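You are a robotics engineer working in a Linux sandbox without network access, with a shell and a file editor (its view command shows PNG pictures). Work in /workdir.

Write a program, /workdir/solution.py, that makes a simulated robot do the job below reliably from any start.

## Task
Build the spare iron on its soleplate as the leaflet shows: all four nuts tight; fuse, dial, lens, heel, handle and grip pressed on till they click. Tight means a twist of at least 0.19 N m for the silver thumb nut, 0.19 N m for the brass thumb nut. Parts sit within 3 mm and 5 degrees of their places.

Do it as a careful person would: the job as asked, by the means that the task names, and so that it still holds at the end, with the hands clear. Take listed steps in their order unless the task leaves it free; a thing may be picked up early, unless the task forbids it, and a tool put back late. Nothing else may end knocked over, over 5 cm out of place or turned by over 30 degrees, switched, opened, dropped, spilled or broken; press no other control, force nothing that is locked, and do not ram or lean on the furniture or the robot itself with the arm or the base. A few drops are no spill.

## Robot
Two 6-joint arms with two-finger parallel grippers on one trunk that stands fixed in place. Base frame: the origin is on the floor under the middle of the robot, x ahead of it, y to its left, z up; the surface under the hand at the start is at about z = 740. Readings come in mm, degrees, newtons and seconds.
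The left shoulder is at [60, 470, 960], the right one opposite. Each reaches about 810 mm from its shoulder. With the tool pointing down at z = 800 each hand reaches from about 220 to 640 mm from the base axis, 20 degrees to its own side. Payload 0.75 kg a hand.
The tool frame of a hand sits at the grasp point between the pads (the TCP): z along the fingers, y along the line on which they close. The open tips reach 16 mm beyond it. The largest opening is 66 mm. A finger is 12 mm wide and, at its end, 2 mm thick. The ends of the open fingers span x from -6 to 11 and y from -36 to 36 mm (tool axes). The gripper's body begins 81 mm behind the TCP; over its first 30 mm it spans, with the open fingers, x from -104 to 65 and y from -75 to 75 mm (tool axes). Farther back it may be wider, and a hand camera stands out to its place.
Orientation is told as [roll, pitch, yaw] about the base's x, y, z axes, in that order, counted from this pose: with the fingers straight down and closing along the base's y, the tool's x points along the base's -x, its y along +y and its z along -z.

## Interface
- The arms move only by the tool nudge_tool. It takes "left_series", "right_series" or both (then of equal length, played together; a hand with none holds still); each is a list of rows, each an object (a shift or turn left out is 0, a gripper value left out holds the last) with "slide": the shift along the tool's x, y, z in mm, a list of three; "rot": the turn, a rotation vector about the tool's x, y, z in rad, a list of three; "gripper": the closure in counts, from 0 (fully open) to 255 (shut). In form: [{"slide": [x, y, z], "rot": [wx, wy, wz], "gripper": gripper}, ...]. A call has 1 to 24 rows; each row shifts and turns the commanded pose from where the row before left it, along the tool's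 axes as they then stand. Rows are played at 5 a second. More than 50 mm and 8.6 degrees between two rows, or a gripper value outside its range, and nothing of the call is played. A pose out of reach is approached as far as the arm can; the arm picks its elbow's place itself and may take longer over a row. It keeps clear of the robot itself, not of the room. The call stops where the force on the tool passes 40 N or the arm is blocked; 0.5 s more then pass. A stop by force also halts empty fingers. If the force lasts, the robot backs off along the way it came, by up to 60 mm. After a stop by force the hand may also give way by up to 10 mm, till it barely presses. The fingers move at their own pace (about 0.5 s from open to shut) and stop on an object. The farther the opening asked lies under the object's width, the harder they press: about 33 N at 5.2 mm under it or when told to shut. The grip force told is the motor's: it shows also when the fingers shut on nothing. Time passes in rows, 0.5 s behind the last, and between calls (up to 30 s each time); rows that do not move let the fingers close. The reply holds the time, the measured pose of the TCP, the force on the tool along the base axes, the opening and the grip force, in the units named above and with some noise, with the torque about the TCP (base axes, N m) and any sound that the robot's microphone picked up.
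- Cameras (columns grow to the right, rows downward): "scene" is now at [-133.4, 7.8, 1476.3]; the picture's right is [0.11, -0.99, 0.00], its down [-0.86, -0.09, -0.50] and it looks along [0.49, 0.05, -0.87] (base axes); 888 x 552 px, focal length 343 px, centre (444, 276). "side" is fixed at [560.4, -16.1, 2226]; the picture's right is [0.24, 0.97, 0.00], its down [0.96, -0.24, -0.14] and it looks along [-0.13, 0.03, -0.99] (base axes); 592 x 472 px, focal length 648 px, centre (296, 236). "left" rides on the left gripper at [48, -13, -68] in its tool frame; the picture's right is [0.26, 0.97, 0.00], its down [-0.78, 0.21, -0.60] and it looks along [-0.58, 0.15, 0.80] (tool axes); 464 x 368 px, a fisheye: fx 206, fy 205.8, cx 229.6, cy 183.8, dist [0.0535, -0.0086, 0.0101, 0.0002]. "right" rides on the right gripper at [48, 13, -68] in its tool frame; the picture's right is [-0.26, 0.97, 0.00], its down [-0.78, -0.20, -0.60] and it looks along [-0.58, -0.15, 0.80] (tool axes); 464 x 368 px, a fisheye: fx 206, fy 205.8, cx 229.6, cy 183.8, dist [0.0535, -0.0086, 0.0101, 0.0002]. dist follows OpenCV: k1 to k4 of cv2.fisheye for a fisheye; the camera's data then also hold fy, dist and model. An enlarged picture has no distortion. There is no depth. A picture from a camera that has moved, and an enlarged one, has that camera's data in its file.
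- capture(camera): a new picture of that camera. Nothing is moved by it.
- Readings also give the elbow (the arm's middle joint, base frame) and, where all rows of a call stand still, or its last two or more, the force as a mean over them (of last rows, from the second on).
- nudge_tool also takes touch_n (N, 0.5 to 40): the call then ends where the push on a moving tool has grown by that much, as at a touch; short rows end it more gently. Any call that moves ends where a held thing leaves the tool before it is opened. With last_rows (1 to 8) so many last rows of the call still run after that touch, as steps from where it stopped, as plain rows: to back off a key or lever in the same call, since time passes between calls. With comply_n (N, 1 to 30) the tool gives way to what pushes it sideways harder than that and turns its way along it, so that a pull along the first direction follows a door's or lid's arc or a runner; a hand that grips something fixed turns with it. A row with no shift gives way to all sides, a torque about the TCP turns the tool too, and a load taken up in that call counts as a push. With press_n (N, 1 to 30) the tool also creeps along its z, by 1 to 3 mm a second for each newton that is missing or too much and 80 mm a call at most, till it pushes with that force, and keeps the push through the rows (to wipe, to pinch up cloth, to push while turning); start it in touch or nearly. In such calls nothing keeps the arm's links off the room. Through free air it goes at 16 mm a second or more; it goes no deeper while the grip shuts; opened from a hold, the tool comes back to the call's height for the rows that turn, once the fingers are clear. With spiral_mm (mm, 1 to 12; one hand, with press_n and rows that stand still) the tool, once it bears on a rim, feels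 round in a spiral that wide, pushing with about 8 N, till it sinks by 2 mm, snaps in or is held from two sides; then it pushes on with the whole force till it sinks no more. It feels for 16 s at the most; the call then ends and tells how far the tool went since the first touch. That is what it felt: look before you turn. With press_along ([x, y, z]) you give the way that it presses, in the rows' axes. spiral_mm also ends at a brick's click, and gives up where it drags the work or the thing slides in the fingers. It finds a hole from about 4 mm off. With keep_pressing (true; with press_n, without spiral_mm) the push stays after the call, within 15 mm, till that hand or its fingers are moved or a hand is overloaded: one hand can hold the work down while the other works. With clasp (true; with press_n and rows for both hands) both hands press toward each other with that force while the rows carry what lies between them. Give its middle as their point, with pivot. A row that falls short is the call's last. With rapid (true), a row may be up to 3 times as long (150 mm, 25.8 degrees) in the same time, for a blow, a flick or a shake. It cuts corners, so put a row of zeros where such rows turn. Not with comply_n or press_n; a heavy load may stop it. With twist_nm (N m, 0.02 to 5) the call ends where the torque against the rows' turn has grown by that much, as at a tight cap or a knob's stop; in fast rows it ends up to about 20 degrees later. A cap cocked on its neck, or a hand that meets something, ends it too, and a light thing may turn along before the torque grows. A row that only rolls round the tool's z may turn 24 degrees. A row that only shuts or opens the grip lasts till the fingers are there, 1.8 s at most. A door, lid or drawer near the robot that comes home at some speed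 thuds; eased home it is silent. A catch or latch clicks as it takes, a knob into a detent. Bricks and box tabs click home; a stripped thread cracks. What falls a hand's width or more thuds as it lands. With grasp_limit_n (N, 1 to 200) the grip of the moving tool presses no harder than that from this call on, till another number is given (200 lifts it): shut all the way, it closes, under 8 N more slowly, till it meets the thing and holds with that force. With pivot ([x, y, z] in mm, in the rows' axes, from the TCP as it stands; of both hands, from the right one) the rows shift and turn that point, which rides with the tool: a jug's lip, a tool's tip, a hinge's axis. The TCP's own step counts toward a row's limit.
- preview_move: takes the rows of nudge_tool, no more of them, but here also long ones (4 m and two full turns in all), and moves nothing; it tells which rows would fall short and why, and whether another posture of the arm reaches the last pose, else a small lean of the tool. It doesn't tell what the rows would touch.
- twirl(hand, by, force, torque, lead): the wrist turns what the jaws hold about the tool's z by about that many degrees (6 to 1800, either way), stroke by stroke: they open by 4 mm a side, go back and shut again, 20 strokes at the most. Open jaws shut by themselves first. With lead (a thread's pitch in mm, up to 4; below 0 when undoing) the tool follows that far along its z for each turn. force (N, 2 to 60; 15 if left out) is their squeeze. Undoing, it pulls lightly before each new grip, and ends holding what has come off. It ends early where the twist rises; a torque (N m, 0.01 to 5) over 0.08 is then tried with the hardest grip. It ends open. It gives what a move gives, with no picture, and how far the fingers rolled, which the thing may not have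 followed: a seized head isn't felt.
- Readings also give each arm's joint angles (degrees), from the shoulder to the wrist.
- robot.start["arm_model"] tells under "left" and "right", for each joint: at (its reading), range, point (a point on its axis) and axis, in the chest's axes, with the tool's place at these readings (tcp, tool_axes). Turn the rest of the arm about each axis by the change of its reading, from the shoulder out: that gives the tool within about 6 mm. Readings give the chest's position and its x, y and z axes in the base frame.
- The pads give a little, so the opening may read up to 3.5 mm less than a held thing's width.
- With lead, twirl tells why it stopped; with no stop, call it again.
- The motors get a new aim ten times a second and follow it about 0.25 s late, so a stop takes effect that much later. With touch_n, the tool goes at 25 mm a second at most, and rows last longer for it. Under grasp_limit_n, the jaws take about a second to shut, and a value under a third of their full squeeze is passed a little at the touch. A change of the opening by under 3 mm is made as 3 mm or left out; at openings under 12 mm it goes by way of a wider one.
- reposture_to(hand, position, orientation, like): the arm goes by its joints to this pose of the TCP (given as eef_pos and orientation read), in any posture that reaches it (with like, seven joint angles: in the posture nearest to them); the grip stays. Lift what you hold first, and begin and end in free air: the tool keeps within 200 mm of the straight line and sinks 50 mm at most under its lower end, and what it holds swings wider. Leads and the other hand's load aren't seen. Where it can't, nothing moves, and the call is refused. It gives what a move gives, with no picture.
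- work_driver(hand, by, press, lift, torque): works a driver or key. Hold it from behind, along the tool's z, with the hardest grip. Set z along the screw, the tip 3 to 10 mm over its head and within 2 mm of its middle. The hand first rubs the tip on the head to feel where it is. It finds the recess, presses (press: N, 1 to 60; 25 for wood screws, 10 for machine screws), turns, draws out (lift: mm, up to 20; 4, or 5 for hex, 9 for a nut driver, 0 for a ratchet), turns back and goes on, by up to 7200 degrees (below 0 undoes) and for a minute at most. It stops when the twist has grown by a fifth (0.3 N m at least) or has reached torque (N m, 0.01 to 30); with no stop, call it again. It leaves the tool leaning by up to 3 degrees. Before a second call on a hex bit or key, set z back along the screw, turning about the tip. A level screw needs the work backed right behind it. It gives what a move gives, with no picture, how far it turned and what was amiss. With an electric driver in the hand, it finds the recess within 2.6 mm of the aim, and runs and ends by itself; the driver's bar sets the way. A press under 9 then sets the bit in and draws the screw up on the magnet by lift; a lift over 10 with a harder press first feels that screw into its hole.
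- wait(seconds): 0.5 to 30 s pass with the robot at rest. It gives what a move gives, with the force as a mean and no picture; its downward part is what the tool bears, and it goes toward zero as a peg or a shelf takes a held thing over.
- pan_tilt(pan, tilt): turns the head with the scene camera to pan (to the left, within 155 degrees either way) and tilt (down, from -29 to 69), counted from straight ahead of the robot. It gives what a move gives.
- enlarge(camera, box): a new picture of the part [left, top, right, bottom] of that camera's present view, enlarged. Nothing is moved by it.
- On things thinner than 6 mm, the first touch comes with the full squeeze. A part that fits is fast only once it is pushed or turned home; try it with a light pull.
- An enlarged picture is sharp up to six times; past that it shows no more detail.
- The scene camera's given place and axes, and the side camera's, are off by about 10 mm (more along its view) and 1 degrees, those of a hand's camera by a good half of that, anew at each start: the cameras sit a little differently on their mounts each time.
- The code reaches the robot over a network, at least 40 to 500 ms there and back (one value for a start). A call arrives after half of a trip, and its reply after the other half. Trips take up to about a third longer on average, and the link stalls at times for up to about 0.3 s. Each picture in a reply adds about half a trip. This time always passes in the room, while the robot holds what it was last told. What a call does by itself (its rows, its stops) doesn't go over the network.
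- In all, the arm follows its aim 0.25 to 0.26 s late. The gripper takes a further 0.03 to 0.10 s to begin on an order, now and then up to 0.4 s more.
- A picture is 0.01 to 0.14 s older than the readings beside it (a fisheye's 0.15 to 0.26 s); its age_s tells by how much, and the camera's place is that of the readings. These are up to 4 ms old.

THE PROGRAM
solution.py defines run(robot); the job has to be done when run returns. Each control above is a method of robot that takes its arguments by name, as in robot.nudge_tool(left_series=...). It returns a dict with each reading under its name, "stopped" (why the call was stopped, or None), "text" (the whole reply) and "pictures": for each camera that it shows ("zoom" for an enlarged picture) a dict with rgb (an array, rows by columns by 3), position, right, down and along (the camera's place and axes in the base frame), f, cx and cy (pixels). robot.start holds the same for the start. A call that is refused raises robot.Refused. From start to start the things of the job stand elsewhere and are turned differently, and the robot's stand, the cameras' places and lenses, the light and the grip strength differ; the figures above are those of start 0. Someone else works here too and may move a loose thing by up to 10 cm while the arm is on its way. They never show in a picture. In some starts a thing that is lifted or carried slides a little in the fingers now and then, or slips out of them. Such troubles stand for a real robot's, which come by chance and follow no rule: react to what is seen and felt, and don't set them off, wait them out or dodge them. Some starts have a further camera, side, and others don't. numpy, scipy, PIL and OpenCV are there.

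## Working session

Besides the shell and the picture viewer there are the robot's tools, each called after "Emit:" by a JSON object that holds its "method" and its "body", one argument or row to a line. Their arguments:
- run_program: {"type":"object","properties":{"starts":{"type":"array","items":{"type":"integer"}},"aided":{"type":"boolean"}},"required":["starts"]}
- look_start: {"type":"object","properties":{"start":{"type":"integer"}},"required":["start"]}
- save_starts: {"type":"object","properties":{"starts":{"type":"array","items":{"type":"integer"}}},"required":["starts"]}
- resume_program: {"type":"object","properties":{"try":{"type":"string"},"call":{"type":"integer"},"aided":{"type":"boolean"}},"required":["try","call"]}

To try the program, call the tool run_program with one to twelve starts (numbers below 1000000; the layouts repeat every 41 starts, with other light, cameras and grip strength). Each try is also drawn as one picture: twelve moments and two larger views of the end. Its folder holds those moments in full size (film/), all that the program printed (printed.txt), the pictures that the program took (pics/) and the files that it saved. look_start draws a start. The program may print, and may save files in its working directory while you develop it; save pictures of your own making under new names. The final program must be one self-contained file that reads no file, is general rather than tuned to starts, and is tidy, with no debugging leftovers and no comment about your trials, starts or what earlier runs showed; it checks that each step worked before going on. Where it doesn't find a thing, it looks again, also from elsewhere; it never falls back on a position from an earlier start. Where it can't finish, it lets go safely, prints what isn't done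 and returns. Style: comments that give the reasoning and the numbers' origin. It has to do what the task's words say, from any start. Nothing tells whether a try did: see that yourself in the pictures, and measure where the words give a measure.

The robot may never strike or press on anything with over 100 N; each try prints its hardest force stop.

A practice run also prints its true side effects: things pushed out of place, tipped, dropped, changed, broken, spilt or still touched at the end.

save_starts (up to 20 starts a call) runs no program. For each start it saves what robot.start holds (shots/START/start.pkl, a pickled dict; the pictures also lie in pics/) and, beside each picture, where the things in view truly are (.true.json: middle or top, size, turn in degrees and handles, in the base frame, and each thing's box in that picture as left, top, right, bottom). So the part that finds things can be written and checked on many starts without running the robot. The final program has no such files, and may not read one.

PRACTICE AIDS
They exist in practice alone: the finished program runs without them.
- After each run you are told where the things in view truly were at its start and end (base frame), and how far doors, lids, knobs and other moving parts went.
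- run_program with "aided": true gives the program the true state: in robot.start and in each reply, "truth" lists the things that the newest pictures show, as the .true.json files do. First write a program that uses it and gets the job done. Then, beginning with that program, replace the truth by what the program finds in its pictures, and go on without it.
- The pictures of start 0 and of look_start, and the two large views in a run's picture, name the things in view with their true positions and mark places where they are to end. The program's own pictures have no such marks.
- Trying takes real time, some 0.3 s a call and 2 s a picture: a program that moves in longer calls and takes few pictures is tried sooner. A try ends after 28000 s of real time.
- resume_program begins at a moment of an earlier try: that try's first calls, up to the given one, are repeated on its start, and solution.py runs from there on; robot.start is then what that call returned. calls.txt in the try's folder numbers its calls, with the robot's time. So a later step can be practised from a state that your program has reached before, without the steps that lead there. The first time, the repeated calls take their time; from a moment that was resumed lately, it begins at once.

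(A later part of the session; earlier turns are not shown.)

```bash
cd /workdir; sed -n 262,296p src/40_arm.py; sed -n '/^def fit/,$p' src/30_vision.py; cat dev/plans.py dev/e15.py dev/ent.py
```

```text
        return q + self.lag(q, moving) + self.give(q, point)[0] * (self.load - push)

    def play(self, aims, opening=None, **options):
        """Commands the joint angles, a set per row. Returns why the robot stopped, or None."""
        rows, here, longest = [], forward(self.aim), 3 if options.get("rapid") else 1
        for there in forward(np.array(aims)):
            move = inv(here) @ there
            pieces = math.ceil(max(np.linalg.norm(move[:3, 3]) / 49, np.linalg.norm(vector_of(move)) / rad(8.5), 1e-9) / longest)
            stages = [blend(here, there, k / pieces) for k in range(pieces + 1)]
            for step in (six(inv(a) @ b) for a, b in zip(stages, stages[1:])):
                rows.append({"slide": step[:3].round(4).tolist(), "rot": step[3:].round(7).tolist()})
            here = there
        if opening is not None:
            rows[0]["gripper"] = int(round(255 * (1 - min(opening, OPEN) / OPEN)))
        self.aim, self.shifts = np.array(aims[-1]), self.shifts + 1
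        for first in range(0, len(rows), 24):
            self.read(self.robot.nudge_tool(**{self.side + "_series": rows[first:first + 24]}, **options))
            stopped = self.reply["stopped"] or "out of reach" in self.reply["text"] and "a row fell short"
            if stopped:
                self.aim = self.q.copy()
                self.regain_command()
                if "left the tool" in stopped:
                    raise Missing("the part slipped out of the fingers")
                return stopped
        return None

    def place_by_joints(self, aim, **like):
        """An absolute move, after which the commanded pose is known exactly. The rows only ever shift it."""
        T = self.shoulder @ forward(aim)
        angles = Rotation.from_matrix(T[:3, :3] @ DOWN).as_euler("xyz", degrees=True)
        self.read(self.robot.reposture_to(hand=self.side, position=T[:3, 3].tolist(), orientation=angles.tolist(), **like))
        self.aim, self.adrift, self.shifts = aim, False, 0

    def start_up(self):
        """Parks beside the robot, out of the head camera's view of the bench."""
def fit(views, shape, T, covariance, screens=(), reaches=(8, 4, 3), count=300, prior=None):
    """Moves a shape till its edges lie on those of the pictures. The covariance (about the shape's middle) says how
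    far it is likely to be from the prior pose, which is the first guess unless given."""
    prior = T if prior is None else prior
    stiffness = np.linalg.inv(covariance)

    def off_prior():
        return np.concatenate([apply(T, shape.middle) - apply(prior, shape.middle), vector_of(T @ inv(prior))])

    for reach in reaches:
        looks = [edges.scan(reach) for edges in (Edges(view, shape, T, screens, count) for view in views) if len(edges)]
        if not looks:
            return Fit(T)
        slopes = [edges.slopes(T, apply(T, shape.middle)) for edges in looks]
        for width in np.geomspace(reach * 0.8, max(reach * 0.3, 1.0), 4):
            H, b = np.zeros((6, 6)), np.zeros(6)
            for edges, J in zip(looks, slopes):
                gap, weight = edges.match(T, width)
                weight = weight * 0.25 / max(width / 2, 1) ** 2  # neighbours share their errors: four count as one
                H += J.T @ (J * weight[:, None])
                b += J.T @ (gap * weight)
            T = nudged(T, np.linalg.solve(H + stiffness, b - stiffness @ off_prior()), apply(T, shape.middle))
    weights = np.concatenate([edges.match(T, 2.5)[1] for edges in looks])
    step = off_prior()
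    return Fit(T, float(weights.mean()), len(weights), step, H, float(step @ stiffness @ step))


def locate(views, shape, T, covariance, screens=(), tries=6, enough=0.55, count=300):
    """Like fit, for a pose too uncertain to be fitted at once: the outline is first slid over the first picture, from
    the prior pose and then from poses drawn from its covariance, till one fit is good enough."""
    view, middle, draws = views[0], apply(T, shape.middle), np.random.default_rng(0)
    best = fit(views, shape, T, covariance, screens, count=count)
    for attempt in range(tries):
        if best.support >= enough and best.surprise < 20:
            break
        guess = nudged(T, draws.multivariate_normal(np.zeros(6), covariance), middle) if attempt else T
        edges = Edges(view, shape, guess, screens, count)
        if len(edges) < 12:
            continue
        about = apply(guess, shape.middle)
        J = np.array([edges.slopes(guess, about, axis).mean(0) for axis in np.eye(2)])
        spread = J @ covariance @ J.T
        reach = min(3.5 * math.sqrt(np.trace(spread)) + 3, 160)
        for _, slid in edges.best_shifts(reach, *((3.0, 2) if reach > 30 else (1.5, 1)), keep=2):
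            start = nudged(guess, covariance @ J.T @ np.linalg.solve(spread + 0.01 * np.eye(2), slid), about)
            found = fit(views, shape, start, covariance, screens, (12, 7, 4, 3), count, prior=T)
            best = max(best, found, key=lambda candidate: candidate.merit)
    return best
E,I,P,S,B,T,SP,F,SK,H,BR,HE,L,D,HA,G='element','insulator','pressure plate','silver nut','terminal block','thermostat','spacer','fuse','skirt','hood','brass nut','heel','lens','dial','handle','grip'
LIMIT=1500
X=[B,F,SK,H,L,HA,G]; EARLY=[E,I,P,B,T,SP,F]; LATE=[SK,H,HE,L,HA,G]
PLANS={9:X,37:X,5:X,33:X,7:[SK,H,HE,L],0:EARLY+[S],13:EARLY,24:[E,I,P,S,S,B,T],3:LATE+[BR],19:LATE,30:LATE,35:[SK,H,HA,G,BR]}
EXP={9:(F,L,G),37:(F,L,G),5:(F,L,G),33:(F,L,G),7:(L,)}
DROPS={0:[E,P,B,T,SP,F,S],13:[I,P,B,T,SP,F,F],24:[S,S,S,T,B],3:[SK,HE,L,HA,G,BR],19:[H,HE,L,HA,HA,G],30:[SK,H,HE,L,HA,G],35:[HA,HA,G,G,BR,BR]}
import fcntl,traceback,resource,contextlib
@contextlib.contextmanager
def slot(n=3):
    f=open('/tmp/slot%d.lock'%(os.getpid()%n),'w'); fcntl.flock(f,fcntl.LOCK_EX)
    try: yield
    finally: f.close()
_find=Search.find
def find_locked(s,kinds):
    NOTE['s']=NOTE.get('s',0)+1
    if kinds and (NOTE['s']>1): dump('s%03d'%NOTE['s'],[s.view],kinds=[k.name for k in kinds])
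    n=len(s.scene.parts)
    with slot(): left=_find(s,kinds)
    if kinds and NOTE['s']>1: note('search','s%03d'%NOTE['s'],*['%s %.2f/%.2f at %s up %s'%(p.name,p.found.support,p.fill,p.middle().round(),p.T[2,:3].round(1)) for p in s.scene.parts[n:]])
    return left
Search.find=find_locked
class Late(Exception): pass
_play=Arm.play; PLAY_LOG=open('play.txt','w') if START>=0 else None
def play_logged(s,aims,opening=None,**k):
    try: return _play(s,aims,opening,**k)
    finally:
        PLAY_LOG.write(' '.join(['%d %d %d'%(s.robot.n,s.way,len(aims))]+['%.5f'%x for x in (*aims[-1],*s.q,*s.moving,s.load,*s.reply[s.side+'_force'],*s.reply[s.side+'_torque'],s.width)])+'\n'); PLAY_LOG.flush()
Arm.play=play_logged
def run(robot):
    robot=Spy(robot); job=Job(robot); NOTE['job']=job
    plan_=PLANS.get(START,PLANS.get(None)); t0=time.process_time(); res=[]
    _do=job.do; count={}
    def do(step):
        if not count:
            for f in plan_ or ():
                if callable(f): f(job)
        count[step.name]=count.get(step.name,0)+1
        if plan_ is not None and count[step.name]>plan_.count(step.name): return
        c0=job.arms[0].reply['clock']; c0=max(a.reply['clock'] for a in job.arms); note('STEP',step)
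        try: _do(step); ok='ok'
        except Trouble as e:
            ok='FAIL'; note('FAILED',step,e)
            if plan_ is None: raise
            job.recover(step,e)
        finally: res.append('%s:%s%.0f'%(step.name[:5],'' if step.done else 'FAIL',max(a.reply['clock'] for a in job.arms)-c0))
    job.do=do
    _note=Spy.note
    def tick(r):
        _note(robot,r)
        if r.get('clock',0)>LIMIT and not NOTE.get('late'): NOTE['late']=1; raise Late()
    robot.note=tick
    for stage in (job.build,job.finish):
        try: stage()
        except (Trouble,robot.Refused,Late) as e: print('Stopped',repr(e)[:150]); note('STOP','',repr(e))
        except Exception as e: print('CRASH',repr(e)[:150]); note('CRASH','',traceback.format_exc())
    print(' '.join(res),'cpu %.0f mem %d'%(time.process_time()-t0,resource.getrusage(0).ru_maxrss/1024))
import glob,re,collections,sys
R=collections.defaultdict(list)
for nf in sorted(sum((glob.glob('/workdir/runs/%s_start*/notes.txt'%r) for r in sys.argv[1:]),[])):
    cur=None; seq=None; n0=0
    for l in open(nf):
        w=l.split()
        if len(w)<4: continue
        if w[3]=='STEP': cur=' '.join(w[4:]); seq=[nf.split('/')[-2].replace('_start','/')[1:]]; R[cur].append(seq)
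        if cur in('fuse','lens','dial','heel','handle','grip') or seq is None: continue
        r=l.split(cur,1)[-1].split(); n=int(w[0][1:])
        if w[3]=='guide': n0=n
        if w[3]=='entry': seq.append('e%d'%(n-n0))
        elif w[3]=='stirred': seq.append('ST')
        elif w[3]=='snag': seq.append('sn')
        elif w[3]=='seat': seq.append('s'+r[0])
        elif w[3]=='check': seq.append('c%s/%s/%s'%tuple(r[:3]))
        elif w[3]=='TROUBLE' and 'test' not in l: seq.append('T')
for k,v in R.items():
    if k in('fuse','lens','dial','heel','handle','grip'): continue
    odd=[s for s in v if len(s)>4]
    print('==',k,len(v),'calls to entry',[int(s[1][1:]) for s in v if len(s)>1 and s[1][0]=='e'])
    print('   '+'; '.join(' '.join(s[:22]) for s in odd))
```

```bash
cd /workdir; cat dev/note.py dev/common.py; ls runs | tail -30 | tr '\n' ' '
```

```text
NOTE={'n':0,'job':None,'f':open('notes.txt','w') if 'start' in os.getcwd() else None}
def overlay(view,items,screens):
    k=200/np.percentile(view.rgb.max(2),97); img=np.clip(view.rgb*max(k,1),0,255).astype(np.uint8)
    for sh,T in items:
        E=Edges(view,sh,T,screens,500)
        for q in np.round(E.p).astype(int): img[q[1],q[0]]=(255,0,255)
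    return img
def note(tag,who,*a):
    job=NOTE['job']; arm=job.active
    head='#%d t%.0f %s %s %s'%(job.robot.n,arm.reply['clock'] if arm else 0,arm.side[0] if arm else '-',tag,getattr(who,'name',who))
    if a and isinstance(a[0],Fit):
        f,views=a[0],a[1]; shape=a[2] if len(a)>2 else who.shape; NOTE['n']+=1
        txt='[%d] sup %.2f n%d step %s %s'%(NOTE['n'],f.support,f.count,f.step[:3].round(1),np.degrees(f.step[3:]).round(1))
        img=overlay(views[0],[(shape,f.T)],[arm.blinds()] if arm else [])
        cv2.putText(img,'%d %s'%(NOTE['n'],tag),(4,14),0,.5,(255,0,0),1)
        os.makedirs('fits',exist_ok=True); cv2.imwrite('fits/%03d.jpg'%NOTE['n'],img[...,::-1],[1,92])
    else: txt=' '.join(('%.1f'%x if isinstance(x,(float,np.floating)) else str(np.round(x,1)) if isinstance(x,np.ndarray) else str(x)) for x in a)
    NOTE['f'].write(head+' '+txt+'\n'); NOTE['f'].flush()
def pack(v):
    d={k:x for k,x in v.__dict__.items() if k in('T','f','centre','dist','gains','q','size','seen')}; d['png']=cv2.imencode('.png',v.rgb)[1]; return d
def dump(name,views,**k):
    job=NOTE['job']; sc=job.scene; arm=job.active; os.makedirs('pk',exist_ok=True)
    k.update(views=[pack(v) for v in views],parts=[(p.name,p.T,p.fitted) for p in sc.parts],boards=sc.boards,leaflet=sc.leaflet,base=sc.head.base,
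             tool=arm and arm.tool(),width=arm and arm.width,in_hand=job.in_hand,as_taken=job.as_taken,truth=job.robot.last)
    pickle.dump(k,open('pk/%s.pkl'%name,'wb'))
_note0=note
def note(tag,who,*a):
    _note0(tag,who,*a)
    if tag in('hold','examine') and isinstance(a[0],Fit): dump('%03d'%NOTE['n'],a[1],tag=tag,name_=who.name,prior=who.T,doubt=who.doubt,found=a[0].T,fitted=who.fitted)
import os,pickle,time
np.set_printoptions(suppress=True,precision=2,linewidth=200)
START=int(os.getcwd().split('start')[-1]) if 'start' in os.getcwd() else -1
LOG=[]
def keep(tag,v,**k):
    ok,buf=cv2.imencode('.png',v.rgb)
    LOG.append(dict(tag=tag,png=buf,T=v.T.copy(),f=v.f,centre=v.centre,dist=v.dist,gains=v.gains,q=getattr(v,'q',None),**k))
def save():
    pickle.dump(LOG,open('log.pkl','wb'))
class Spy:
    def __init__(s,robot):
        s.r=robot; s.start=robot.start; s.Refused=robot.Refused; s.f=open('spy.txt','w'); s.n=0; s.truth={}; s.last=[]; s.note(robot.start)
    def note(s,r):
        t=r.get('truth')
        if t:
            s.last=t if isinstance(t,list) else t.get('things',[])
            for x in (t if isinstance(t,list) else t.get('things',[])): s.truth[(x['name'],tuple(x['centre']))]=x
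    def __getattr__(s,name):
        def call(**k):
            r=getattr(s.r,name)(**k); s.n+=1; s.note(r)
            s.f.write('#%d %s %s\n'%(s.n,name,{a:(len(b) if a.endswith('series') else b) for a,b in k.items()}))
            if name not in('capture','enlarge'): s.f.write('   '+' | '.join(l for l in r['text'].splitlines() if not l.startswith(('chest','head pan')) and not any(w in l for w in('_elbow','_orientation','_eef_pos')))[:900]+'\n')
            s.f.flush(); return r
        return call
025_start24 025_start30 025_start35 025_start37 025_start5 025_start9 026_start11 026_start19 026_start2 026_start21 026_start24 026_start30 026_start33 026_start35 026_start37 026_start5 026_start7 026_start9 027_start0 027_start13 027_start19 027_start24 027_start3 027_start30 027_start33 027_start35 027_start37 027_start5 027_start7 027_start9 
```

```bash
cd /workdir; sed -i 's/if len(w)<4: continue/if len(w)<4 or not l.startswith("#"): continue/' dev/ent.py; python3 dev/ent.py 025 026 027
```

```text
== element 25 calls to entry [6, 7, 6, 8, 7, 8, 7, 4, 8, 7, 4, 7, 7, 4, 6, 5, 7, 6, 5, 5, 8, 5, 5, 7]
   25/0 e6 sn s6.2 c0.3/0.6/1.5; 25/19 e7 sn s3.7 c0.6/0.3/0.3; 25/21 e8 sn s-0.4 c0.8/0.4/0.8; 25/24 e7 sn sn sn s7.7 c0.6/0.4/0.6; 25/35 e7 sn s1.6 c0.7/0.4/0.8; 26/33 e7 sn s4.2 c0.8/0.5/0.7; 26/35 e6 sn s1.2 c0.4/0.5/0.7; 27/0 T T T e4 s3.5 c0.9/0.5/0.7; 27/24 e7 sn s2.6 c0.3/0.4/0.6
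== insulator 25 calls to entry [6, 7, 7, 6, 5, 7, 8, 8, 7, 6, 6, 9, 8, 8, 8, 8, 6, 4, 9, 5, 8, 7, 5, 8]
   25/0 e6 sn s4.2 c0.4/0.5/0.8; 25/2 e7 s6.6 c1.0/3.4/3.5 c0.7/0.6/0.4; 25/21 e6 sn sn s5.3 c0.9/1.3/0.5; 25/24 e5 sn sn sn s7.6 c0.3/2.4/2.7 c0.4/0.5/1.1; 25/37 e8 sn sn s2.1 c0.5/0.8/1.0; 26/19 e9 sn s4.3 c1.1/0.7/0.4; 26/30 e8 sn s2.8 c0.7/0.7/0.2; 26/7 e8 sn s2.7 c0.9/0.6/0.4; 27/0 e5 sn sn s4.0 c0.7/0.8/0.9; 27/13 T e7 s0.8 c0.3/0.9/0.6; 27/24 e8 sn s3.5 c0.4/0.5/0.5
== pressure plate 25 calls to entry [10, 8, 11, 22, 14, 50, 10, 13, 7, 8, 10, 6, 7, 8, 12, 9, 7, 8, 7, 5]
   25/0 e10 sn s0.6 c1.3/0.8/1.0; 25/19 T T T T T T T; 25/2 T e7 sn sn sn s41.5 T T T T T T; 25/21 T e13 sn sn s0.7 c1.5/0.3/1.2; 25/24 T T T T T e25 ST sn sn s2.7 c0.9/0.5/1.0; 25/35 e11 sn s0.7 c1.1/0.6/0.6; 25/37 e22 ST e22 ST e22 ST T T T T T T T; 25/5 e14 sn sn sn s4.9 c1.0/0.9/0.7; 25/9 e50 ST T T T T T T T; 26/19 e13 sn sn s-0.1 c1.5/0.3/0.8; 26/2 T e10 s0.6 c0.4/1.2/1.4; 26/21 e7 sn s0.5 c1.1/0.3/1.2; 26/24 e8 sn s0.7 c0.9/0.6/0.5; 26/30 e10 sn s1.9 c0.4/0.5/0.4; 26/33 e6 sn sn s0.9 c1.2/0.4/0.8; 26/35 e7 sn s0.4 c0.5/0.7/0.5; 26/5 e12 sn s0.4 c0.6/0.2/0.3; 26/7 e9 sn s0.4 c1.0/0.6/0.3; 26/9 e7 sn sn s1.4 c0.4/0.7/0.4; 27/0 e8 sn sn s0.3 c0.5/0.8/0.8; 27/13 e7 sn s0.0 c1.3/0.4/1.0
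== silver nut 21 calls to entry [12, 8, 9, 10, 8, 7, 3, 7, 4, 9, 4, 8, 10]
   25/0 T e5 s7.6 c0.5/6.4/0.4; 25/0 T T T T T T T; 25/24 T T e4 s6.2 c1.0/6.8/0.6 c0.2/5.7/0.1; 25/35 e3 s7.3 c0.9/6.8/0.5 c0.2/1.4/0.2; 25/5 T T T T T T T; 26/2 e4 s7.1 c0.2/7.3/0.6 c0.4/0.0/0.3; 26/2 T e9 s7.4 c0.1/8.2/0.5 c0.5/-0.1/0.3; 26/21 T e8 s7.6 c0.5/7.4/0.2 c0.5/-0.4/0.2; 26/21 e9 s9.0 c1.2/9.3/0.5 c0.4/0.1/0.1; 26/35 e4 s9.3 c0.1/7.8/0.4 T c2.3/9.1/1.5 c0.3/-0.6/0.2; 26/35 e8 s7.8 c0.3/6.9/0.3 c0.3/-0.8/0.4; 27/0 e10 s7.4 c0.2/6.4/0.5 c0.5/-0.4/0.3; 27/24 T e5 s-0.6 c0.9/-0.2/1.2 c1.0/0.4/0.1; 27/24 T e5 s7.4 c0.6/6.9/0.4 T c0.1/4.8/0.6 c0.7/-0.1/0.4
== terminal block 20 calls to entry [8, 23, 10, 9, 10, 7, 5, 6, 8, 7, 7, 8, 6, 4, 10, 10, 5]
   25/24 T e3 s-0.3 c1.6/-0.2/0.9; 25/30 e23 sn sn sn s5.8 c0.9/6.6/2.2 c0.5/7.1/1.7 c1.0/6.7/2.4 e26 ST e24 ST e26 ST sn sn sn s6.4 c0.7/6.8/0.4 c0.5/6.9/0.6 c0.4/6.1/0.7; 26/33 e6 s0.6 c0.1/0.4/5.1 c0.6/0.9/0.8; 26/9 T e15 s0.4 c0.4/0.7/0.4; 27/24 T e10 s0.0 c0.5/0.6/0.4
== thermostat 16 calls to entry [26, 24, 8, 4, 8, 10, 5, 6, 9, 8, 5, 8, 10, 8]
   25/21 e26 ST e24 ST e24 ST T e6 s-0.4 c0.5/-0.2/1.0; 25/24 e24 ST e35 ST e25 ST T e20 ST e25 s2.0 c0.6/0.9/2.0; 26/24 T T e8 s-0.1 c1.7/0.1/0.7; 27/0 T e24 s-0.1 c2.2/-0.5/1.1
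== spacer 16 calls to entry [22, 15, 9, 23, 7, 4, 5, 10, 10, 4, 7, 7, 6, 5, 6]
   25/21 e22 ST e24 ST e22 ST T e25 ST e22 ST e22 ST T e24 ST e25 ST e25 ST T; 25/24 e23 ST e23 ST e22 ST T e11 s-0.2 c0.6/-0.1/0.3; 25/35 T e11 s-0.7 c0.7/-1.0/0.2
== skirt 25 calls to entry [4, 10, 6, 7, 4, 13, 9, 6, 7, 7, 6, 7, 4, 11, 7, 5, 11, 7, 13, 7, 7, 6, 11, 4, 11]
   25/30 e6 s-0.1 c0.3/3.0/0.6 c2.2/3.3/1.2 c2.9/3.7/2.0 e4 s0.1 c0.5/1.1/0.6; 26/19 e13 s0.2 c0.8/4.5/2.2 c1.2/4.6/4.2 c0.9/7.6/5.8 T e8 s0.3 c4.0/3.5/1.4 c4.8/4.8/2.8 c5.0/4.1/3.3 e14 sn s0.5 c2.1/2.9/4.6 c3.0/3.6/4.8 c3.3/3.7/5.1 e8 sn s1.0 c1.8/6.3/2.7; 26/5 e11 sn s0.8 c0.4/-0.7/1.2; 27/19 e11 sn s0.0 c2.0/2.7/1.5 c3.7/3.6/4.4 c3.6/3.8/5.0 e11 sn s1.2 c2.9/5.6/4.2 c1.6/5.6/4.1 c1.9/5.9/3.5 e7 s0.2 c1.4/0.2/0.5; 27/30 e13 s0.2 c0.3/3.2/0.8 c2.6/3.5/1.4 c3.5/4.0/2.2 e27 ST e21 ST e20 ST T e24 ST e20 ST e22 ST T e6 s0.8; 27/9 e11 s-0.4 c3.2/3.2/5.3 c3.6/3.9/5.3 c3.6/3.6/5.1 e8 sn sn sn s1.5 c1.0/1.0/0.8
== hood 25 calls to entry [4, 4, 27, 5, 6, 5, 4, 4, 6, 6, 7, 9, 7, 16, 9, 7, 9, 9, 7, 7, 5, 11, 14, 8, 7]
   25/24 e4 s-3.0 T e5 s-0.3 c0.6/0.2/0.2; 25/30 e27 ST e23 ST e25 ST T e7 s0.0 c0.9/-0.1/0.3; 27/5 e14 s2.9 c2.5/2.5/1.9 c2.4/2.4/2.0 c2.3/2.7/1.9 e9 sn sn sn s3.8 c2.2/2.9/1.7 c2.1/2.8/1.8 c2.2/3.0/1.7 e6 sn sn sn s6.6 c1.7/3.0/1.6 c1.7/2.6/1.5 c1.7/3.0/1.6
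== brass nut 15 calls to entry [12, 25, 10, 5, 9, 8, 11, 4]
   25/21 s12.0 c5.9/8.7/0.9 c6.1/6.9/2.6 s6.3 T T T T T T T; 25/24 s9.3 c1.5/5.0/0.1 c5.5/4.3/1.0 c2.0/3.1/0.6 T; 25/30 s13.3 c6.6/10.0/1.0 c6.5/6.2/2.0 s8.8 c6.3/6.8/2.0 c6.5/5.6/0.8 s5.6 c0.3/5.5/1.1; 25/35 s9.6 T s5.2 c0.4/4.8/0.6 c1.1/-0.3/0.8 T; 26/2 e12 s6.7 c0.7/6.9/1.2 c1.3/-0.4/0.7; 26/2 e25 s8.3 c10.9/10.0/1.8 c10.9/9.6/3.7 c9.5/3.2/4.1 e33 s7.3 c1.3/4.7/1.0 c1.6/2.2/0.9 c2.2/3.2/1.2 c0.9/-0.2/0.6; 26/21 e10 s4.6 c0.6/4.8/0.5 T c0.5/6.1/0.8 c1.5/0.2/0.2; 26/21 e5 s4.0 c0.1/4.3/0.4 c0.5/-0.1/0.5; 26/35 e9 s6.8 c4.5/9.4/4.0 T e21 s4.6 c1.0/4.3/0.5 c0.4/1.0/0.5 c0.7/-0.1/0.5 c1.3/-0.5/0.4; 27/3 e11 s5.2 c1.4/5.1/0.5 c1.5/-0.7/1.2; 27/35 e4 s3.6 c0.3/4.8/0.3 c1.3/-0.9/1.4
```

```bash
cd /workdir; grep -h -E "EXP|drag" runs/027_start{9,37,5,33,7}/notes.txt | grep -A12 "drag touch" | grep -E "drag" | cut -d' ' -f3- | cut -c1-130 | head -120
```

```text
l EXP fuse drag touch [-0.3 -0.2  4.5] true (array([-4.,  1., 17.]), 2) False
l  drag  [ 0.4 -1.2  0. ] [0.7 0.4 4.4]
l  drag  [1.3 1.3 0. ] [-0.1  2.4  4. ]
l  drag  [-1.6  1.5  0. ] [-2.3  3.3  4.3]
l  drag  [-2.1 -1.4  0. ] [-1.  -1.7  4.4]
l  drag  [ 0.5 -2.8  0. ] [-0.3 -2.   4.1]
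l  drag  [ 2.9 -1.   0. ] [ 1.2 -1.3  4.3]
l  drag  [2.6 2.1 0. ] [ 1.2 -1.   4.2]
l  drag  [-0.   3.6  0. ] [-2.5  4.4  4.3]
l  drag  [-2.9  2.5  0. ] [-3.7  2.7  4.4]
l EXP fuse drag after [-4.6 -0.1  4.4] true (array([-4.,  6., 17.]), 2) False
l EXP fuse drag touch [-0.1 -0.6  0.6] true (array([ 0.,  0., 13.]), 2) False
l  drag  [ 0.4 -1.2  0. ] [0.2 2.4 0.7]
l  drag  [1.3 1.3 0. ] [0.4 2.7 0.6]
l  drag  [-1.6  1.5  0. ] [-1.1  3.2  0.9]
l  drag  [-2.1 -1.4  0. ] [-1.9  2.   1. ]
l  drag  [ 0.5 -2.8  0. ] [-1.5  1.9  0.9]
l  drag  [ 2.9 -1.   0. ] [-0.1  2.5  0.6]
l  drag  [2.6 2.1 0. ] [0.3 3.4 0.4]
l  drag  [-0.   3.6  0. ] [-0.7  4.3  1. ]
l  drag  [-2.9  2.5  0. ] [-1.9  3.8  1. ]
l EXP fuse drag after [-1.6  0.8  1. ] true (array([ 0.,  1., 14.]), 2) False
r EXP lens drag touch [-2.7 -1.8  4.4] true (array([ -2., -60.,  21.]), 1) False
r  drag  [ 0.4 -1.2  0. ] [-0.3 -1.2  4.3]
r  drag  [1.3 1.3 0. ] [4.1 3.7 4.4]
r  drag  [-1.6  1.5  0. ] [-1.   1.1  4.5]
r  drag  [-2.1 -1.4  0. ] [-2.4 -1.7  4.3]
r  drag  [ 0.5 -2.8  0. ] [ 1.5 -2.1  4.6]
r  drag  [ 2.9 -1.   0. ] [7.2 0.3 0.9]
r EXP lens drag after [ 5.4 -2.1  0.9] true (array([ -2., -66.,  18.]), 0) False
r EXP lens drag touch [-0.7  4.1  4.2] true (array([  3., -61.,  21.]), 0) False
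r  drag  [ 0.4 -1.2  0. ] [ 1.1 -0.2  4.3]
r  drag  [1.3 1.3 0. ] [1.7 1.1 4.2]
r  drag  [-1.6  1.5  0. ] [-0.8  1.4  4.4]
r  drag  [-2.1 -1.4  0. ] [-3.9 -3.3  4.4]
r  drag  [ 0.5 -2.8  0. ] [ 1.  -2.8  4.4]
r  drag  [ 2.9 -1.   0. ] [ 5.  -0.7  0.7]
r EXP lens drag after [5.4 2.3 0.7] true (array([  1., -65.,  18.]), 1) False
l EXP grip drag touch [-2.5  0.9  6.1] true [] False
l  drag  [ 0.4 -1.2  0. ] [ 0.  -0.9  5.8]
l  drag  [1.3 1.3 0. ] [1.3 0.6 5.9]
l  drag  [-1.6  1.5  0. ] [-3.2  2.2  6. ]
l  drag  [-2.1 -1.4  0. ] [-2.5 -1.   6. ]
l  drag  [ 0.5 -2.8  0. ] [-0.2 -2.3  5.8]
l  drag  [ 2.9 -1.   0. ] [ 1.1 -1.   5.6]
l  drag  [2.6 2.1 0. ] [1.2 2.2 5.7]
l  drag  [-0.   3.6  0. ] [-0.6  4.   5.8]
l  drag  [-2.9  2.5  0. ] [-2.7  2.6  5.9]
l EXP grip drag after [-5.6  1.6  5.9] true [] False
l EXP fuse drag touch [ 3.  -1.2  5.4] true (array([ 3., -4., 17.]), 2) False
l  drag  [ 0.4 -1.2  0. ] [-0.5 -2.8  2.8]
l EXP fuse drag after [ 1.4 -5.2  2.8] true (array([ 0., -1., 14.]), 3) False
l EXP fuse drag touch [ 0.9 -2.3  5.5] true (array([-1., -4., 17.]), 2) False
l  drag  [ 0.4 -1.2  0. ] [ 0.1 -0.9  5.5]
l  drag  [1.3 1.3 0. ] [0.9 0.1 5.5]
l  drag  [-1.6  1.5  0. ] [-4.6  1.4  1.9]
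l EXP fuse drag after [-4.4 -1.6  1.9] true (array([ 0.,  1., 13.]), 3) False
r EXP lens drag touch [-1.9 -2.1 -1.4] true (array([ -4., -59.,  19.]), 139) False
r  drag  [ 0.4 -1.2  0. ] [ 0.6 -0.9 -3.5]
r EXP lens drag after [-1.3 -3.2 -3.5] true (array([ -5., -59.,  17.]), 139) False
r EXP lens drag touch [-2.1 -2.4 -0.8] true (array([ -4., -58.,  20.]), 139) False
r  drag  [ 0.4 -1.2  0. ] [ 1.4 -1.2 -2.3]
r  drag  [1.3 1.3 0. ] [ 1.2  1.6 -2.2]
r  drag  [-1.6  1.5  0. ] [-3.2  0.1 -3.8]
r EXP lens drag after [-6.  -0.9 -3.8] true (array([ -1., -56.,  17.]), 139) False
l EXP fuse drag touch [ 2.3 -2.4  6.2] true (array([-1., -4., 17.]), 6) False
l  drag  [ 0.4 -1.2  0. ] [ 0.7 -0.4  6.4]
l  drag  [1.3 1.3 0. ] [0.6 0.8 6.1]
l  drag  [-1.6  1.5  0. ] [-2.6  3.1  5.8]
l  drag  [-2.1 -1.4  0. ] [-3.  -0.6  4. ]
l EXP fuse drag after [-1.6 -3.3  4. ] true (array([-1.,  0., 15.]), 6) False
l EXP fuse drag touch [-0.1 -2.   6.3] true (array([-4., -1., 17.]), 5) False
l  drag  [ 0.4 -1.2  0. ] [ 1.1 -1.5  6.4]
l  drag  [1.3 1.3 0. ] [1.5 1.1 6.2]
l  drag  [-1.6  1.5  0. ] [-1.7  2.9  5.9]
l  drag  [-2.1 -1.4  0. ] [-1.9 -0.8  6. ]
l  drag  [ 0.5 -2.8  0. ] [-1.6 -1.4  6.1]
l  drag  [ 2.9 -1.   0. ] [ 0.4 -0.2  4.6]
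l  drag  [2.6 2.1 0. ] [-0.4  1.8  2.3]
l EXP fuse drag after [-1.5 -1.   2.3] true (array([ 0.,  0., 13.]), 5) False
l EXP fuse drag touch [ 0.2 -1.9  3.3] true (array([ 0.,  3., 17.]), 3) False
l  drag  [ 0.4 -1.2  0. ] [ 0.2 -0.1  3.2]
l  drag  [1.3 1.3 0. ] [0.7 0.9 3.3]
l  drag  [-1.6  1.5  0. ] [-2.3  1.7  3.4]
l  drag  [-2.1 -1.4  0. ] [-2.2 -1.6  2.9]
l  drag  [ 0.5 -2.8  0. ] [ 0.8 -2.4  3.4]
l  drag  [ 2.9 -1.   0. ] [ 2.5 -1.3  3.1]
l  drag  [2.6 2.1 0. ] [ 1.6 -0.1 -1.3]
l EXP fuse drag after [ 1.  -3.  -1.3] true (array([ 0.,  1., 13.]), 3) False
l EXP fuse drag touch [ 0.4 -3.2 -1.3] true (array([ 0.,  0., 13.]), 3) False
l  drag  [ 0.4 -1.2  0. ] [ 0.8 -0.5 -1.5]
l  drag  [1.3 1.3 0. ] [ 0.6  0.4 -1.8]
l  drag  [-1.6  1.5  0. ] [-1.3  0.3 -1.5]
l  drag  [-2.1 -1.4  0. ] [-1.3 -0.8 -1.4]
l  drag  [ 0.5 -2.8  0. ] [ 0.7 -1.5 -1.6]
l  drag  [ 2.9 -1.   0. ] [ 1.2 -0.3 -1.7]
l  drag  [2.6 2.1 0. ] [ 1.7  2.1 -1.5]
l  drag  [-0.   3.6  0. ] [-0.2  2.2 -1.7]
l  drag  [-2.9  2.5  0. ] [-1.6  1.6 -1.5]
l EXP fuse drag after [-0.  -1.  -1.5] true (array([ 0.,  1., 13.]), 3) False
r EXP lens drag touch [ 0.  -1.9  3.9] true (array([ -3., -66.,  21.]), 1) False
r  drag  [ 0.4 -1.2  0. ] [0.5 0.2 3.8]
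r  drag  [1.3 1.3 0. ] [1.6 1.7 3.9]
r  drag  [-1.6  1.5  0. ] [-1.2  1.9  4. ]
r  drag  [-2.1 -1.4  0. ] [-4.9 -3.2  2.9]
r  drag  [ 0.5 -2.8  0. ] [-1.6 -4.3  3.3]
r  drag  [ 2.9 -1.   0. ] [-0.6 -3.2  3.9]
r  drag  [2.6 2.1 0. ] [0.4 0.3 3.6]
r  drag  [-0.   3.6  0. ] [-0.6  2.4  3.9]
r  drag  [-2.9  2.5  0. ] [-4.4  0.1  3.3]
r EXP lens drag after [-4.7 -2.9  3.3] true (array([ -5., -58.,  21.]), 1) False
r EXP lens drag touch [-2.9  3.3  3.4] true (array([  3., -58.,  21.]), 1) False
r  drag  [ 0.4 -1.2  0. ] [ 1.8 -0.2  3.5]
r  drag  [1.3 1.3 0. ] [3.6 2.5 3.9]
r  drag  [-1.6  1.5  0. ] [-2.6 -0.5  3.7]
r  drag  [-2.1 -1.4  0. ] [-3.2 -4.3 -0.2]
r EXP lens drag after [-5.6 -2.5 -0.2] true (array([ -3., -56.,  17.]), 2) False
l EXP grip drag touch [-1.7 -1.   5.2] true [] False
l  drag  [ 0.4 -1.2  0. ] [-0.2 -1.4  4.7]
l  drag  [1.3 1.3 0. ] [ 0.5 -0.   4.3]
```

```bash
cd /workdir; python3 dev/clk.py 026 027 | cut -c1-260 | head -120
```

```text
== fuse
026/11 e4.6 st4.6; 026/11 e2.9 s0.9(r0.0) p36:z-0.4,F17!; 026/19 e2.3 s2.0(r0.0) p36:z1.2,F18!; 026/24 e2.9 s2.9(r3.1) p44:z-0.4,F20!; 026/30 e1.8 s1.8(r0.0) p28:z0.2,F20!; 026/33 e1.7 s-2.2(r0.0) p28:z-4.9,F16!; 026/37 e2.1 s2.1(r0.0) p36:z0.8,F18!; 026/5 e2.
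== lens
026/11 e3.5 s-0.2(r0.0) p20:z-1.4,F11!; 026/19 e3.3 s0.2(r0.0) p28:z-1.3,F18!; 026/24 e3.7 s-0.2(r0.0) p60:z-1.0,F33 | p28:z0.0,F11!; 026/30 e3.9 s3.0(r0.0) p52:z-3.3,F1!; 026/33 e2.8 s-0.1(r0.0) p36:z-0.9,F22!; 026/37 e2.8 s2.2(r0.0) p52:z-5.6,F26; 026/37 e2.
== dial
026/11 e5.0 s0.9(r0.0) p44:z-0.9,F26!; 026/19 e2.2 s1.3(r0.0) p36:z-0.1,F16!; 026/24 e4.6 s0.9(r0.0) p28:z-0.3,F14!; 026/30 e0.8 s1.4(r0.0) p28:z-0.6,F16!; 026/33 e3.6 s1.6(r0.0) p36:z-0.2,F20!; 026/5 e2.4 s0.9(r0.0) p44:z-3.7,F24!; 026/7 e3.9 sn7.8 s1.4(r0.0)
== handle
026/11 e4.2 s0.8(r0.0) p36:z-1.3,F16!; 026/19 e6.7 s0.7(r0.0) p52:z-1.2,F26!; 026/30 e3.7 s0.0(r0.0) p36:z-0.6,F22!; 026/33 e4.6 s1.0(r0.0) p52:z-0.1,F24!; 026/5 e9.0 sn9.4 sn9.6 s0.1(r0.0) p44:z-1.3,F23!; 026/7 e4.5 s1.5(r0.0) p44:z-1.1,F20!; 027/3 e7.9 sn8.1
== grip
026/11 e2.5 s0.7(r0.0) p44:z-0.9,F26!; 026/19 e2.5 s2.5(r0.0) p52:z2.4,F1 | p44:z0.6,F23!; 026/30 e2.2 s2.0(r0.0) p44:z0.8,F19!; 026/33 e3.3 s3.7(r0.0) p52:z3.5,F-4 | p52:z2.3,F1 | p52:z2.3,F-2; 026/33 e3.5 s3.6(r0.0) p52:z3.5,F-2 | p44:z-3.0,F22!; 026/5 e4.0 
== heel
026/19 e3.7 s0.6(r0.0) p28:z-1.9,F15!; 026/24 e5.6 s1.0(r0.0) p28:z-2.5,F15!; 026/30 e4.0 s0.8(r0.0) p28:z-1.3,F17!; 026/33 e6.1 s1.7(r0.0) p36:z-2.3,F22!; 026/37 e0.6 s0.5(r0.0) p28:z-1.8,F16!; 026/5 e4.4 s0.2(r0.0) p28:z0.1,F17!; 026/9 e3.5 s0.6(r0.0) p44:z-
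```

```bash
cd /workdir; python3 dev/clk.py 026 027 | grep -A1 -E "== (handle|grip|lens)" | tr ';' '\n' | cut -c1-200; grep -h " push " runs/026_start33/notes.txt | tail -22 | cut -c1-150
```

```text
== lens
026/11 e3.5 s-0.2(r0.0) p20:z-1.4,F11!
 026/19 e3.3 s0.2(r0.0) p28:z-1.3,F18!
 026/24 e3.7 s-0.2(r0.0) p60:z-1.0,F33 | p28:z0.0,F11!
 026/30 e3.9 s3.0(r0.0) p52:z-3.3,F1!
 026/33 e2.8 s-0.1(r0.0) p36:z-0.9,F22!
 026/37 e2.8 s2.2(r0.0) p52:z-5.6,F26
 026/37 e2.4 s0.2(r0.0) p68:z-1.7,F-1
 026/5 e2.4 s2.2(r0.0) p28:z-2.0,F11!
 026/7 e2.4 s0.1(r0.0) p20:z-1.2,F13!
 026/9 e3.3 s3.4(r0.0) p60:z1.6,F-2
 027/3 e3.6 s-0.4(r0.0) p20:z-2.2,F12!
 027/30 e1.9 s1.5(r0.0) p28:z-0.9,F15!
 027/33 e3.4 s2.3(r0.0) p68:z0.1,F36
 027/33 e1.9 s0.4(r0.0) p60:z0.2,F-1 | p52:z1.6,F-1 | p68:z0.7,F33 | p60:z-0.1,F33
 027/33 e3.5 s0.9(r0.0) p28:z-0.2,F13!
--
== handle
026/11 e4.2 s0.8(r0.0) p36:z-1.3,F16!
 026/19 e6.7 s0.7(r0.0) p52:z-1.2,F26!
 026/30 e3.7 s0.0(r0.0) p36:z-0.6,F22!
 026/33 e4.6 s1.0(r0.0) p52:z-0.1,F24!
 026/5 e9.0 sn9.4 sn9.6 s0.1(r0.0) p44:z-1.3,F23!
 026/7 e4.5 s1.5(r0.0) p44:z-1.1,F20!
 027/3 e7.9 sn8.1 sn7.3 sn6.7 s7.0(r0.0) p60:z6.1,F32 | p60:z9.4,F32 | p60:z10.4,F0
 027/3 e7.6 sn7.2 s3.2(r0.0) p44:z-0.7,F27!
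 027/30 e4.6 s0.6(r0.0) p44:z-0.7,F28!
 027/33 e6.8 s-0.4(r0.0) p52:z-1.2,F-1 | p28:z-1.6,F18!
 027/35 e7.7 sn7.2 sn6.0 sn5.9 s5.6(r0.0) p52:z6.0,F-4 | p52:z9.8,F-2
 027/35 e7.5 sn7.6 sn7.0 sn7.2 s7.0(r0.0) p60:z5.0,F-2
 027/35 e5.6 s0.7(r0.0) p28:z-2.3,F15!
 027/9 e4.7 s1.8(r0.0) p60:z-1.0,F-1 | p60:z0.1,F1 | p52:z-0.3,F1
 027/9 e8.3 s1.1(r0.0) p28:z-0.6,F15!
== grip
026/11 e2.5 s0.7(r0.0) p44:z-0.9,F26!
 026/19 e2.5 s2.5(r0.0) p52:z2.4,F1 | p44:z0.6,F23!
 026/30 e2.2 s2.0(r0.0) p44:z0.8,F19!
 026/33 e3.3 s3.7(r0.0) p52:z3.5,F-4 | p52:z2.3,F1 | p52:z2.3,F-2
 026/33 e3.5 s3.6(r0.0) p52:z3.5,F-2 | p44:z-3.0,F22!
 026/5 e4.0 st4.1
 026/5 e4.1 st4.4
 026/5 e4.2 st4.6
 026/5 e5.6 st6.1
 026/5 e2.5 s2.2(r0.0) p52:z1.2,F29!
 026/7 e2.7 s2.9(r0.0) p44:z0.2,F24!
 027/3 e2.4 s2.1(r0.0) p52:z1.0,F19!
 027/30 e2.4 s2.1(r0.0) p68:z2.1,F1 | p52:z-0.6,F27!
 027/35 e2.2 s1.7(r0.0) p44:z-1.3,F16!
 027/9 e2.3 s2.3(r0.0) p44:z2.4,F-3 | p44:z0.3,F-0!
#716 t911 l push  20 [-0.7 -0.   0.1] [ 9.2 11.9 12.4] None False
#717 t912 l push  28 [-0.9 -0.2  0.1] [10.6 12.3 17.5] None False
#718 t912 l push  36 [-1.5 -1.   0.3] [-0.2 -0.7 17.3] None False
#719 t913 l push  44 [-2.1 -1.8 -0.1] [ 0.5  0.7 19.9] None False
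#721 t916 l push  52 [-2.  -3.2  2.3] [6.  7.5 1.3] stopped in row 1 (left hand): the force on the tool passed its limit at 40 N (the readings are fro
#746 t952 l push  12 [-0.5  0.3 -0.2] [10.6 13.9 11.7] None False
#747 t954 l push  20 [-0.8 -0.1 -0.1] [14.3 16.1 14.1] None False
#748 t954 l push  28 [-1.1 -0.4  0. ] [11.5 14.7 16. ] None False
#749 t955 l push  36 [-1.4 -0.7 -0.1] [14.8 18.7 20.7] None False
#750 t956 l push  44 [-1.8 -1.3 -0.1] [15.  15.9 24.2] None False
#752 t958 l push  52 [-2.  -2.   2.3] [-3.3 -4.5 -2.5] stopped in row 1 (left hand): the force on the tool passed its limit at 40 N (the readings are 
#815 t1030 l push  12 [0.6 0.7 3.5] [ 6.1  8.3 10.3] None False
#816 t1031 l push  20 [0.3 0.3 3.6] [10.5 16.3 13.5] None False
#817 t1032 l push  28 [0.1 0.1 3.6] [10.  13.7 16.6] None False
#818 t1033 l push  36 [-0.2 -0.2  3.7] [13.6 17.5 19.6] None False
#819 t1034 l push  44 [-0.3 -0.3  3.6] [13.7 18.2 23.6] None False
#821 t1036 l push  52 [ 0.  -0.   3.5] [-2.4 -4.7 -1.9] stopped in row 1 (left hand): the force on the tool passed its limit at 40 N (the readings are
#842 t1065 l push  12 [-0.6  0.2 -1.8] [0.7 0.9 7.4] None False
#843 t1066 l push  20 [-0.7  0.1 -2. ] [ 6.8  8.4 11.3] None False
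#844 t1067 l push  28 [-1.2 -0.4 -2.3] [15.9 17.2 18.1] None False
#845 t1068 l push  36 [-1.3 -0.6 -2.4] [ 6.9  8.9 18. ] None False
#846 t1068 l push  44 [-1.8 -1.4 -3. ] [ 7.9 10.9 21.7] None True
```

```bash
cd /workdir; grep -n -v -E " (sight|hoist0|hoist|draw|neighbour|lookout|width) " runs/027_start13/notes.txt | sed -n '/STEP spacer/,$p' | cut -c1-170 | head -90
```

```text
167:#368 t434 l STEP spacer 
168:#368 t434 l route spacer 0.0 0 14 False
170:#373 t443 l examine spacer [37] sup 0.71 n349 step [-0.   0.2  0.5] [-0.6  1.2  1.4]
171:#385 t455 l grasp spacer 0.2 [-0.1  0.9  0.2] 38.0 [  3.3  25.4 116.3  -1.6  38.6  92.3]
175:#388 t457 l hold spacer [38] sup 0.69 n233 step [0.5 0.  0.2] [-0.1  0.4  0.5]
176:#389 t462 l DROP spacer 1 [-58.1   3.  110.6]
177:#393 t467 l TROUBLE spacer the part slipped out of the fingers (test)
178:#402 t0 - search s006 spacer 0.40/0.38 at [ 53. -24.  36.] up [-0.8 -0.1  0.6]
179:#402 t0 - survey  [] [] [0.1 0.2] [-0.  -0.1]
180:#402 t0 - route spacer 0.0 0 14 False
182:#406 t487 l examine spacer [39] sup 0.62 n351 step [-0.3  0.5  0.4] [0.8 1.8 0.8]
184:#415 t496 l grasp spacer -0.1 [ 0.9 -0.1 -0.1] 38.0 [-29.4  39.5  88.1  -3.   52.2  60.8]
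188:#418 t499 l hold spacer [40] sup 0.61 n242 step [-0.   0.   0.7] [-0.1  1.   0.2]
190:#422 t502 l hold spacer [41] sup 0.72 n370 step [-0.3 -0.1  0.3] [ 0.   0.1 -0.2]
191:#422 t502 l guide spacer [42] sup 0.74 n394 step [-0.2  0.1  0.3] [-0.   0.   0.3]
192:#428 t508 l entry spacer 27.5 31.4 [ 0.1  0.3 27.5] 0.0
193:#435 t514 l seat spacer -0.5 0.0 [ 0.2  0.6 -0.5]
195:#441 t519 l examine spacer [43] sup 0.83 n312 step [-0.1 -0.7  0. ] [ 1.5 -0.6  0.1]
196:#441 t519 l check spacer 0.3 -0.5 1.8 None
197:#441 t519 l STEP fuse 
198:#441 t519 l route fuse 0.2 0 14 False
200:#446 t529 l examine fuse [44] sup 0.66 n395 step [-0.7  0.5 -1.6] [ 0.6 -0.7 -1.1]
202:#451 t537 l examine fuse [45] sup 0.69 n370 step [ 0.4  0.6 -0.6] [-4.9 -0.4  2.1]
203:#451 t537 l route fuse 0.4 0 14 False
205:#455 t541 l examine fuse [46] sup 0.64 n396 step [ 0.5  0.9 -2.6] [-0.5 -3.3 -0.4]
206:#455 t541 l route fuse 0.6 0 38 False
208:#459 t546 l examine fuse [47] sup 0.77 n362 step [-0.5 -1.7  4.3] [1.3 0.7 0.6]
209:#467 t554 l grasp fuse -1.1 [ 0.7  0.6 -1.1] 35.7 [-19.3  47.1  78.7  30.6  55.5  73.8]
213:#470 t557 l hold fuse [48] sup 0.63 n272 step [-0.6 -0.   0.7] [6.2 6.6 1.1]
214:#471 t560 l DROP fuse 0.8 [-135.8   36.7   45. ]
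215:#474 t565 l TROUBLE fuse the part slipped out of the fingers (test)
216:#483 t0 - search s007 fuse 0.67/0.86 at [-140.   56.    7.] up [-0.1  0.   1. ] spacer 0.38/0.56 at [ 51. -26.  38.] up [-0.8  0.1 -0.6]
217:#483 t0 - survey  ['spacer'] [] [0.1 0.2] [-0.1 -0.1]
218:#483 t0 - route fuse 0.0 0 12 False
220:#487 t586 l examine fuse [49] sup 0.67 n370 step [-0.2  0.7  0. ] [ 0.5 -1.3 -0.4]
222:#492 t594 l examine fuse [50] sup 0.52 n396 step [ 0.7 -0.2 -0.2] [ 2.4 -2.6 -1.9]
223:#492 t594 l trial fuse [51] sup 0.62 n275 step [-0.  0.  0.] [ 0.2  0.  -0.1]
224:#492 t594 l route fuse 0.4 0 6 False
226:#496 t598 l examine fuse [52] sup 0.55 n398 step [ 0.1  0.4 -0.4] [  2.9 -11.5   0.1]
227:#496 t598 l trial fuse [53] sup 0.59 n285 step [-0.1  0.  -0.1] [ 0.2  0.1 -0.1]
228:#496 t598 l route fuse 0.2 0 10 False
230:#500 t602 l examine fuse [54] sup 0.57 n319 step [-0.  -0.3 -0.4] [-2.1 -0.9  1.3]
231:#500 t602 l trial fuse [55] sup 0.57 n289 step [-0.1  0.  -0.1] [ 0.1  0.1 -0.1]
232:#508 t612 l grasp fuse 0.3 [0.  0.3 0.3] 45.7 [ -33.9   57.2   54.7    8.5   71.3 -133.6]
236:#511 t614 l hold fuse [56] sup 0.61 n288 step [ 2.4  0.6 -0.8] [ -1.  -18.8  -0.3]
237:#512 t616 l DROP fuse 0.7 [-101.3   18.1   72.5]
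238:#515 t620 l TROUBLE fuse the part slipped out of the fingers (test)
239:#523 t0 - search s008 fuse 0.59/0.88 at [-144.   -6.    7.] up [ 0. -0. -1.] spacer 0.36/0.42 at [ 50. -27.  38.] up [-0.8 -0.1  0.6]
240:#523 t0 - survey  ['spacer'] [] [0.1 0.2] [-0.1 -0.1]
241:#523 t0 - route fuse 6.4 0 121 [-223.2 -111.2   19.5]
243:#527 t640 l examine fuse [57] sup 0.65 n415 step [-0.1  0.8 -0.6] [-0.6 -0.7 -0.4]
245:#527 t640 l route fuse 6.5 0 121 [-223.2 -111.2   19.5]
247:#531 t648 l examine fuse [58] sup 0.78 n403 step [-0.3 -0.5  1.1] [-1.   2.1  0.3]
249:#539 t657 l grasp fuse -0.1 [-0.7  0.6 -0.1] 35.7 [-21.5  41.   95.9 -50.4  40.9 -72. ]
257:#547 t667 l hold fuse [59] sup 0.70 n276 step [ 0.6  0.  -0.8] [-1.8 -1.6 -0.2]
259:#551 t672 l hold fuse [60] sup 0.75 n405 step [-1.9  0.2 -1.1] [-1.8 -7.9  0.7]
260:#559 t680 l route fuse 1.2 0 32 False
262:#564 t692 l examine fuse [61] sup 0.41 n422 step [-8.   2.7 -0.3] [ 2.6 -0.4  1.5]
263:#564 t692 l trial fuse [62] sup 0.53 n300 step [-0.9  0.2  0.8] [0.9 0.2 0.3]
266:#564 t692 l route fuse 6.2 0 124 [-232.4 -103.5   19.5]
268:#568 t696 l examine fuse [63] sup 0.62 n439 step [-1.7  0.1  0.4] [-0.1 -4.1  0.8]
271:#575 t704 l grasp fuse -0.8 [-0.4  0.7 -0.8] 35.7 [ -4.5  32.  125.  -72.5  50.8 157. ]
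275:#578 t706 l hold fuse [64] sup 0.51 n255 step [-1.5 -0.2 -0.5] [-0.9 -0.3  2.7]
277:#582 t712 l hold fuse [65] sup 0.47 n369 step [ 0.  -0.4 -1. ] [0.3 0.3 0.2]
278:#591 t722 l route fuse 1.2 0 32 False
280:#595 t727 l examine fuse [66] sup 0.80 n414 step [ 1.4  2.5 -0.1] [0.4 1.1 1.8]
283:#604 t736 l grasp fuse 0.2 [1.  1.2 0.2] 35.7 [ -53.9   28.6  128.3   76.    43.4 -143.5]
287:#607 t739 l hold fuse [67] sup 0.62 n267 step [-1.3  2.1  0.1] [-1.1 -1.8 -0.9]
289:#612 t747 l hold fuse [68] sup 0.62 n394 step [-0.4  0.7  1.6] [ 3.2 -1.2 -0.4]
290:#612 t747 l guide fuse [69] sup 0.73 n140 step [ 0.2 -0.9  0.1] [ 0.  -0.   0.2]
291:#634 t766 l entry fuse 17.5 5.7 [-0.  -0.1 17.5] 0.0
292:#637 t772 l stirred in fuse 17.3
294:#641 t774 l hold fuse [70] sup 0.62 n396 step [ 0.   0.1 -0.1] [ 1.  -0.1  0. ]
295:#641 t774 l guide fuse [71] sup 0.74 n183 step [ 0.2 -0.8  0.3] [ 0.  -0.   0.5]
296:#663 t794 l entry fuse 17.3 5.7 [ 1.  -0.1 17.3] 0.0
297:#666 t800 l stirred in fuse 17.0
299:#670 t801 l hold fuse [72] sup 0.65 n395 step [ 0.   0.2 -0.3] [2.3 0.1 0. ]
300:#670 t801 l guide fuse [73] sup 0.77 n190 step [ 0.  -1.   0.2] [ 0.  -0.   0.4]
301:#692 t821 l entry fuse 17.1 5.7 [ 0.6  0.5 17.1] 0.0
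302:#695 t827 l stirred in fuse 17.1
303:#696 t828 l TROUBLE fuse the fuse does not go on
306:#717 t0 - search s009 spacer 0.37/0.78 at [-48. -16.  78.] up [0.  0.1 1. ]
307:#717 t0 - survey  ['spacer'] [] [-0.7  0.2] [-0.1 -0. ]
308:#717 t0 - route fuse 0.0 0 14 False
310:#722 t864 l examine fuse [74] sup 0.62 n397 step [-0.6 -2.9 -0.8] [ 0.5 -2.8 -1.2]
312:#726 t871 l examine fuse [75] sup 0.54 n395 step [ 2.5  0.4 -0.1] [-3.2 -0.5 -4.8]
313:#726 t871 l trial fuse [76] sup 0.66 n300 step [ 0.  0. -0.] [-0.1 -0.  -0.1]
314:#726 t871 l route fuse 0.0 0 14 False
316:#730 t876 l examine fuse [77] sup 0.64 n399 step [-0.8 -0.4 -0.1] [-2.2  3.5  1. ]
317:#737 t883 l grasp fuse -1.6 [ 0.2 -0.5 -1.6] 45.7 [-54.   41.2  87.7  -2.   55.7   0.9]
```

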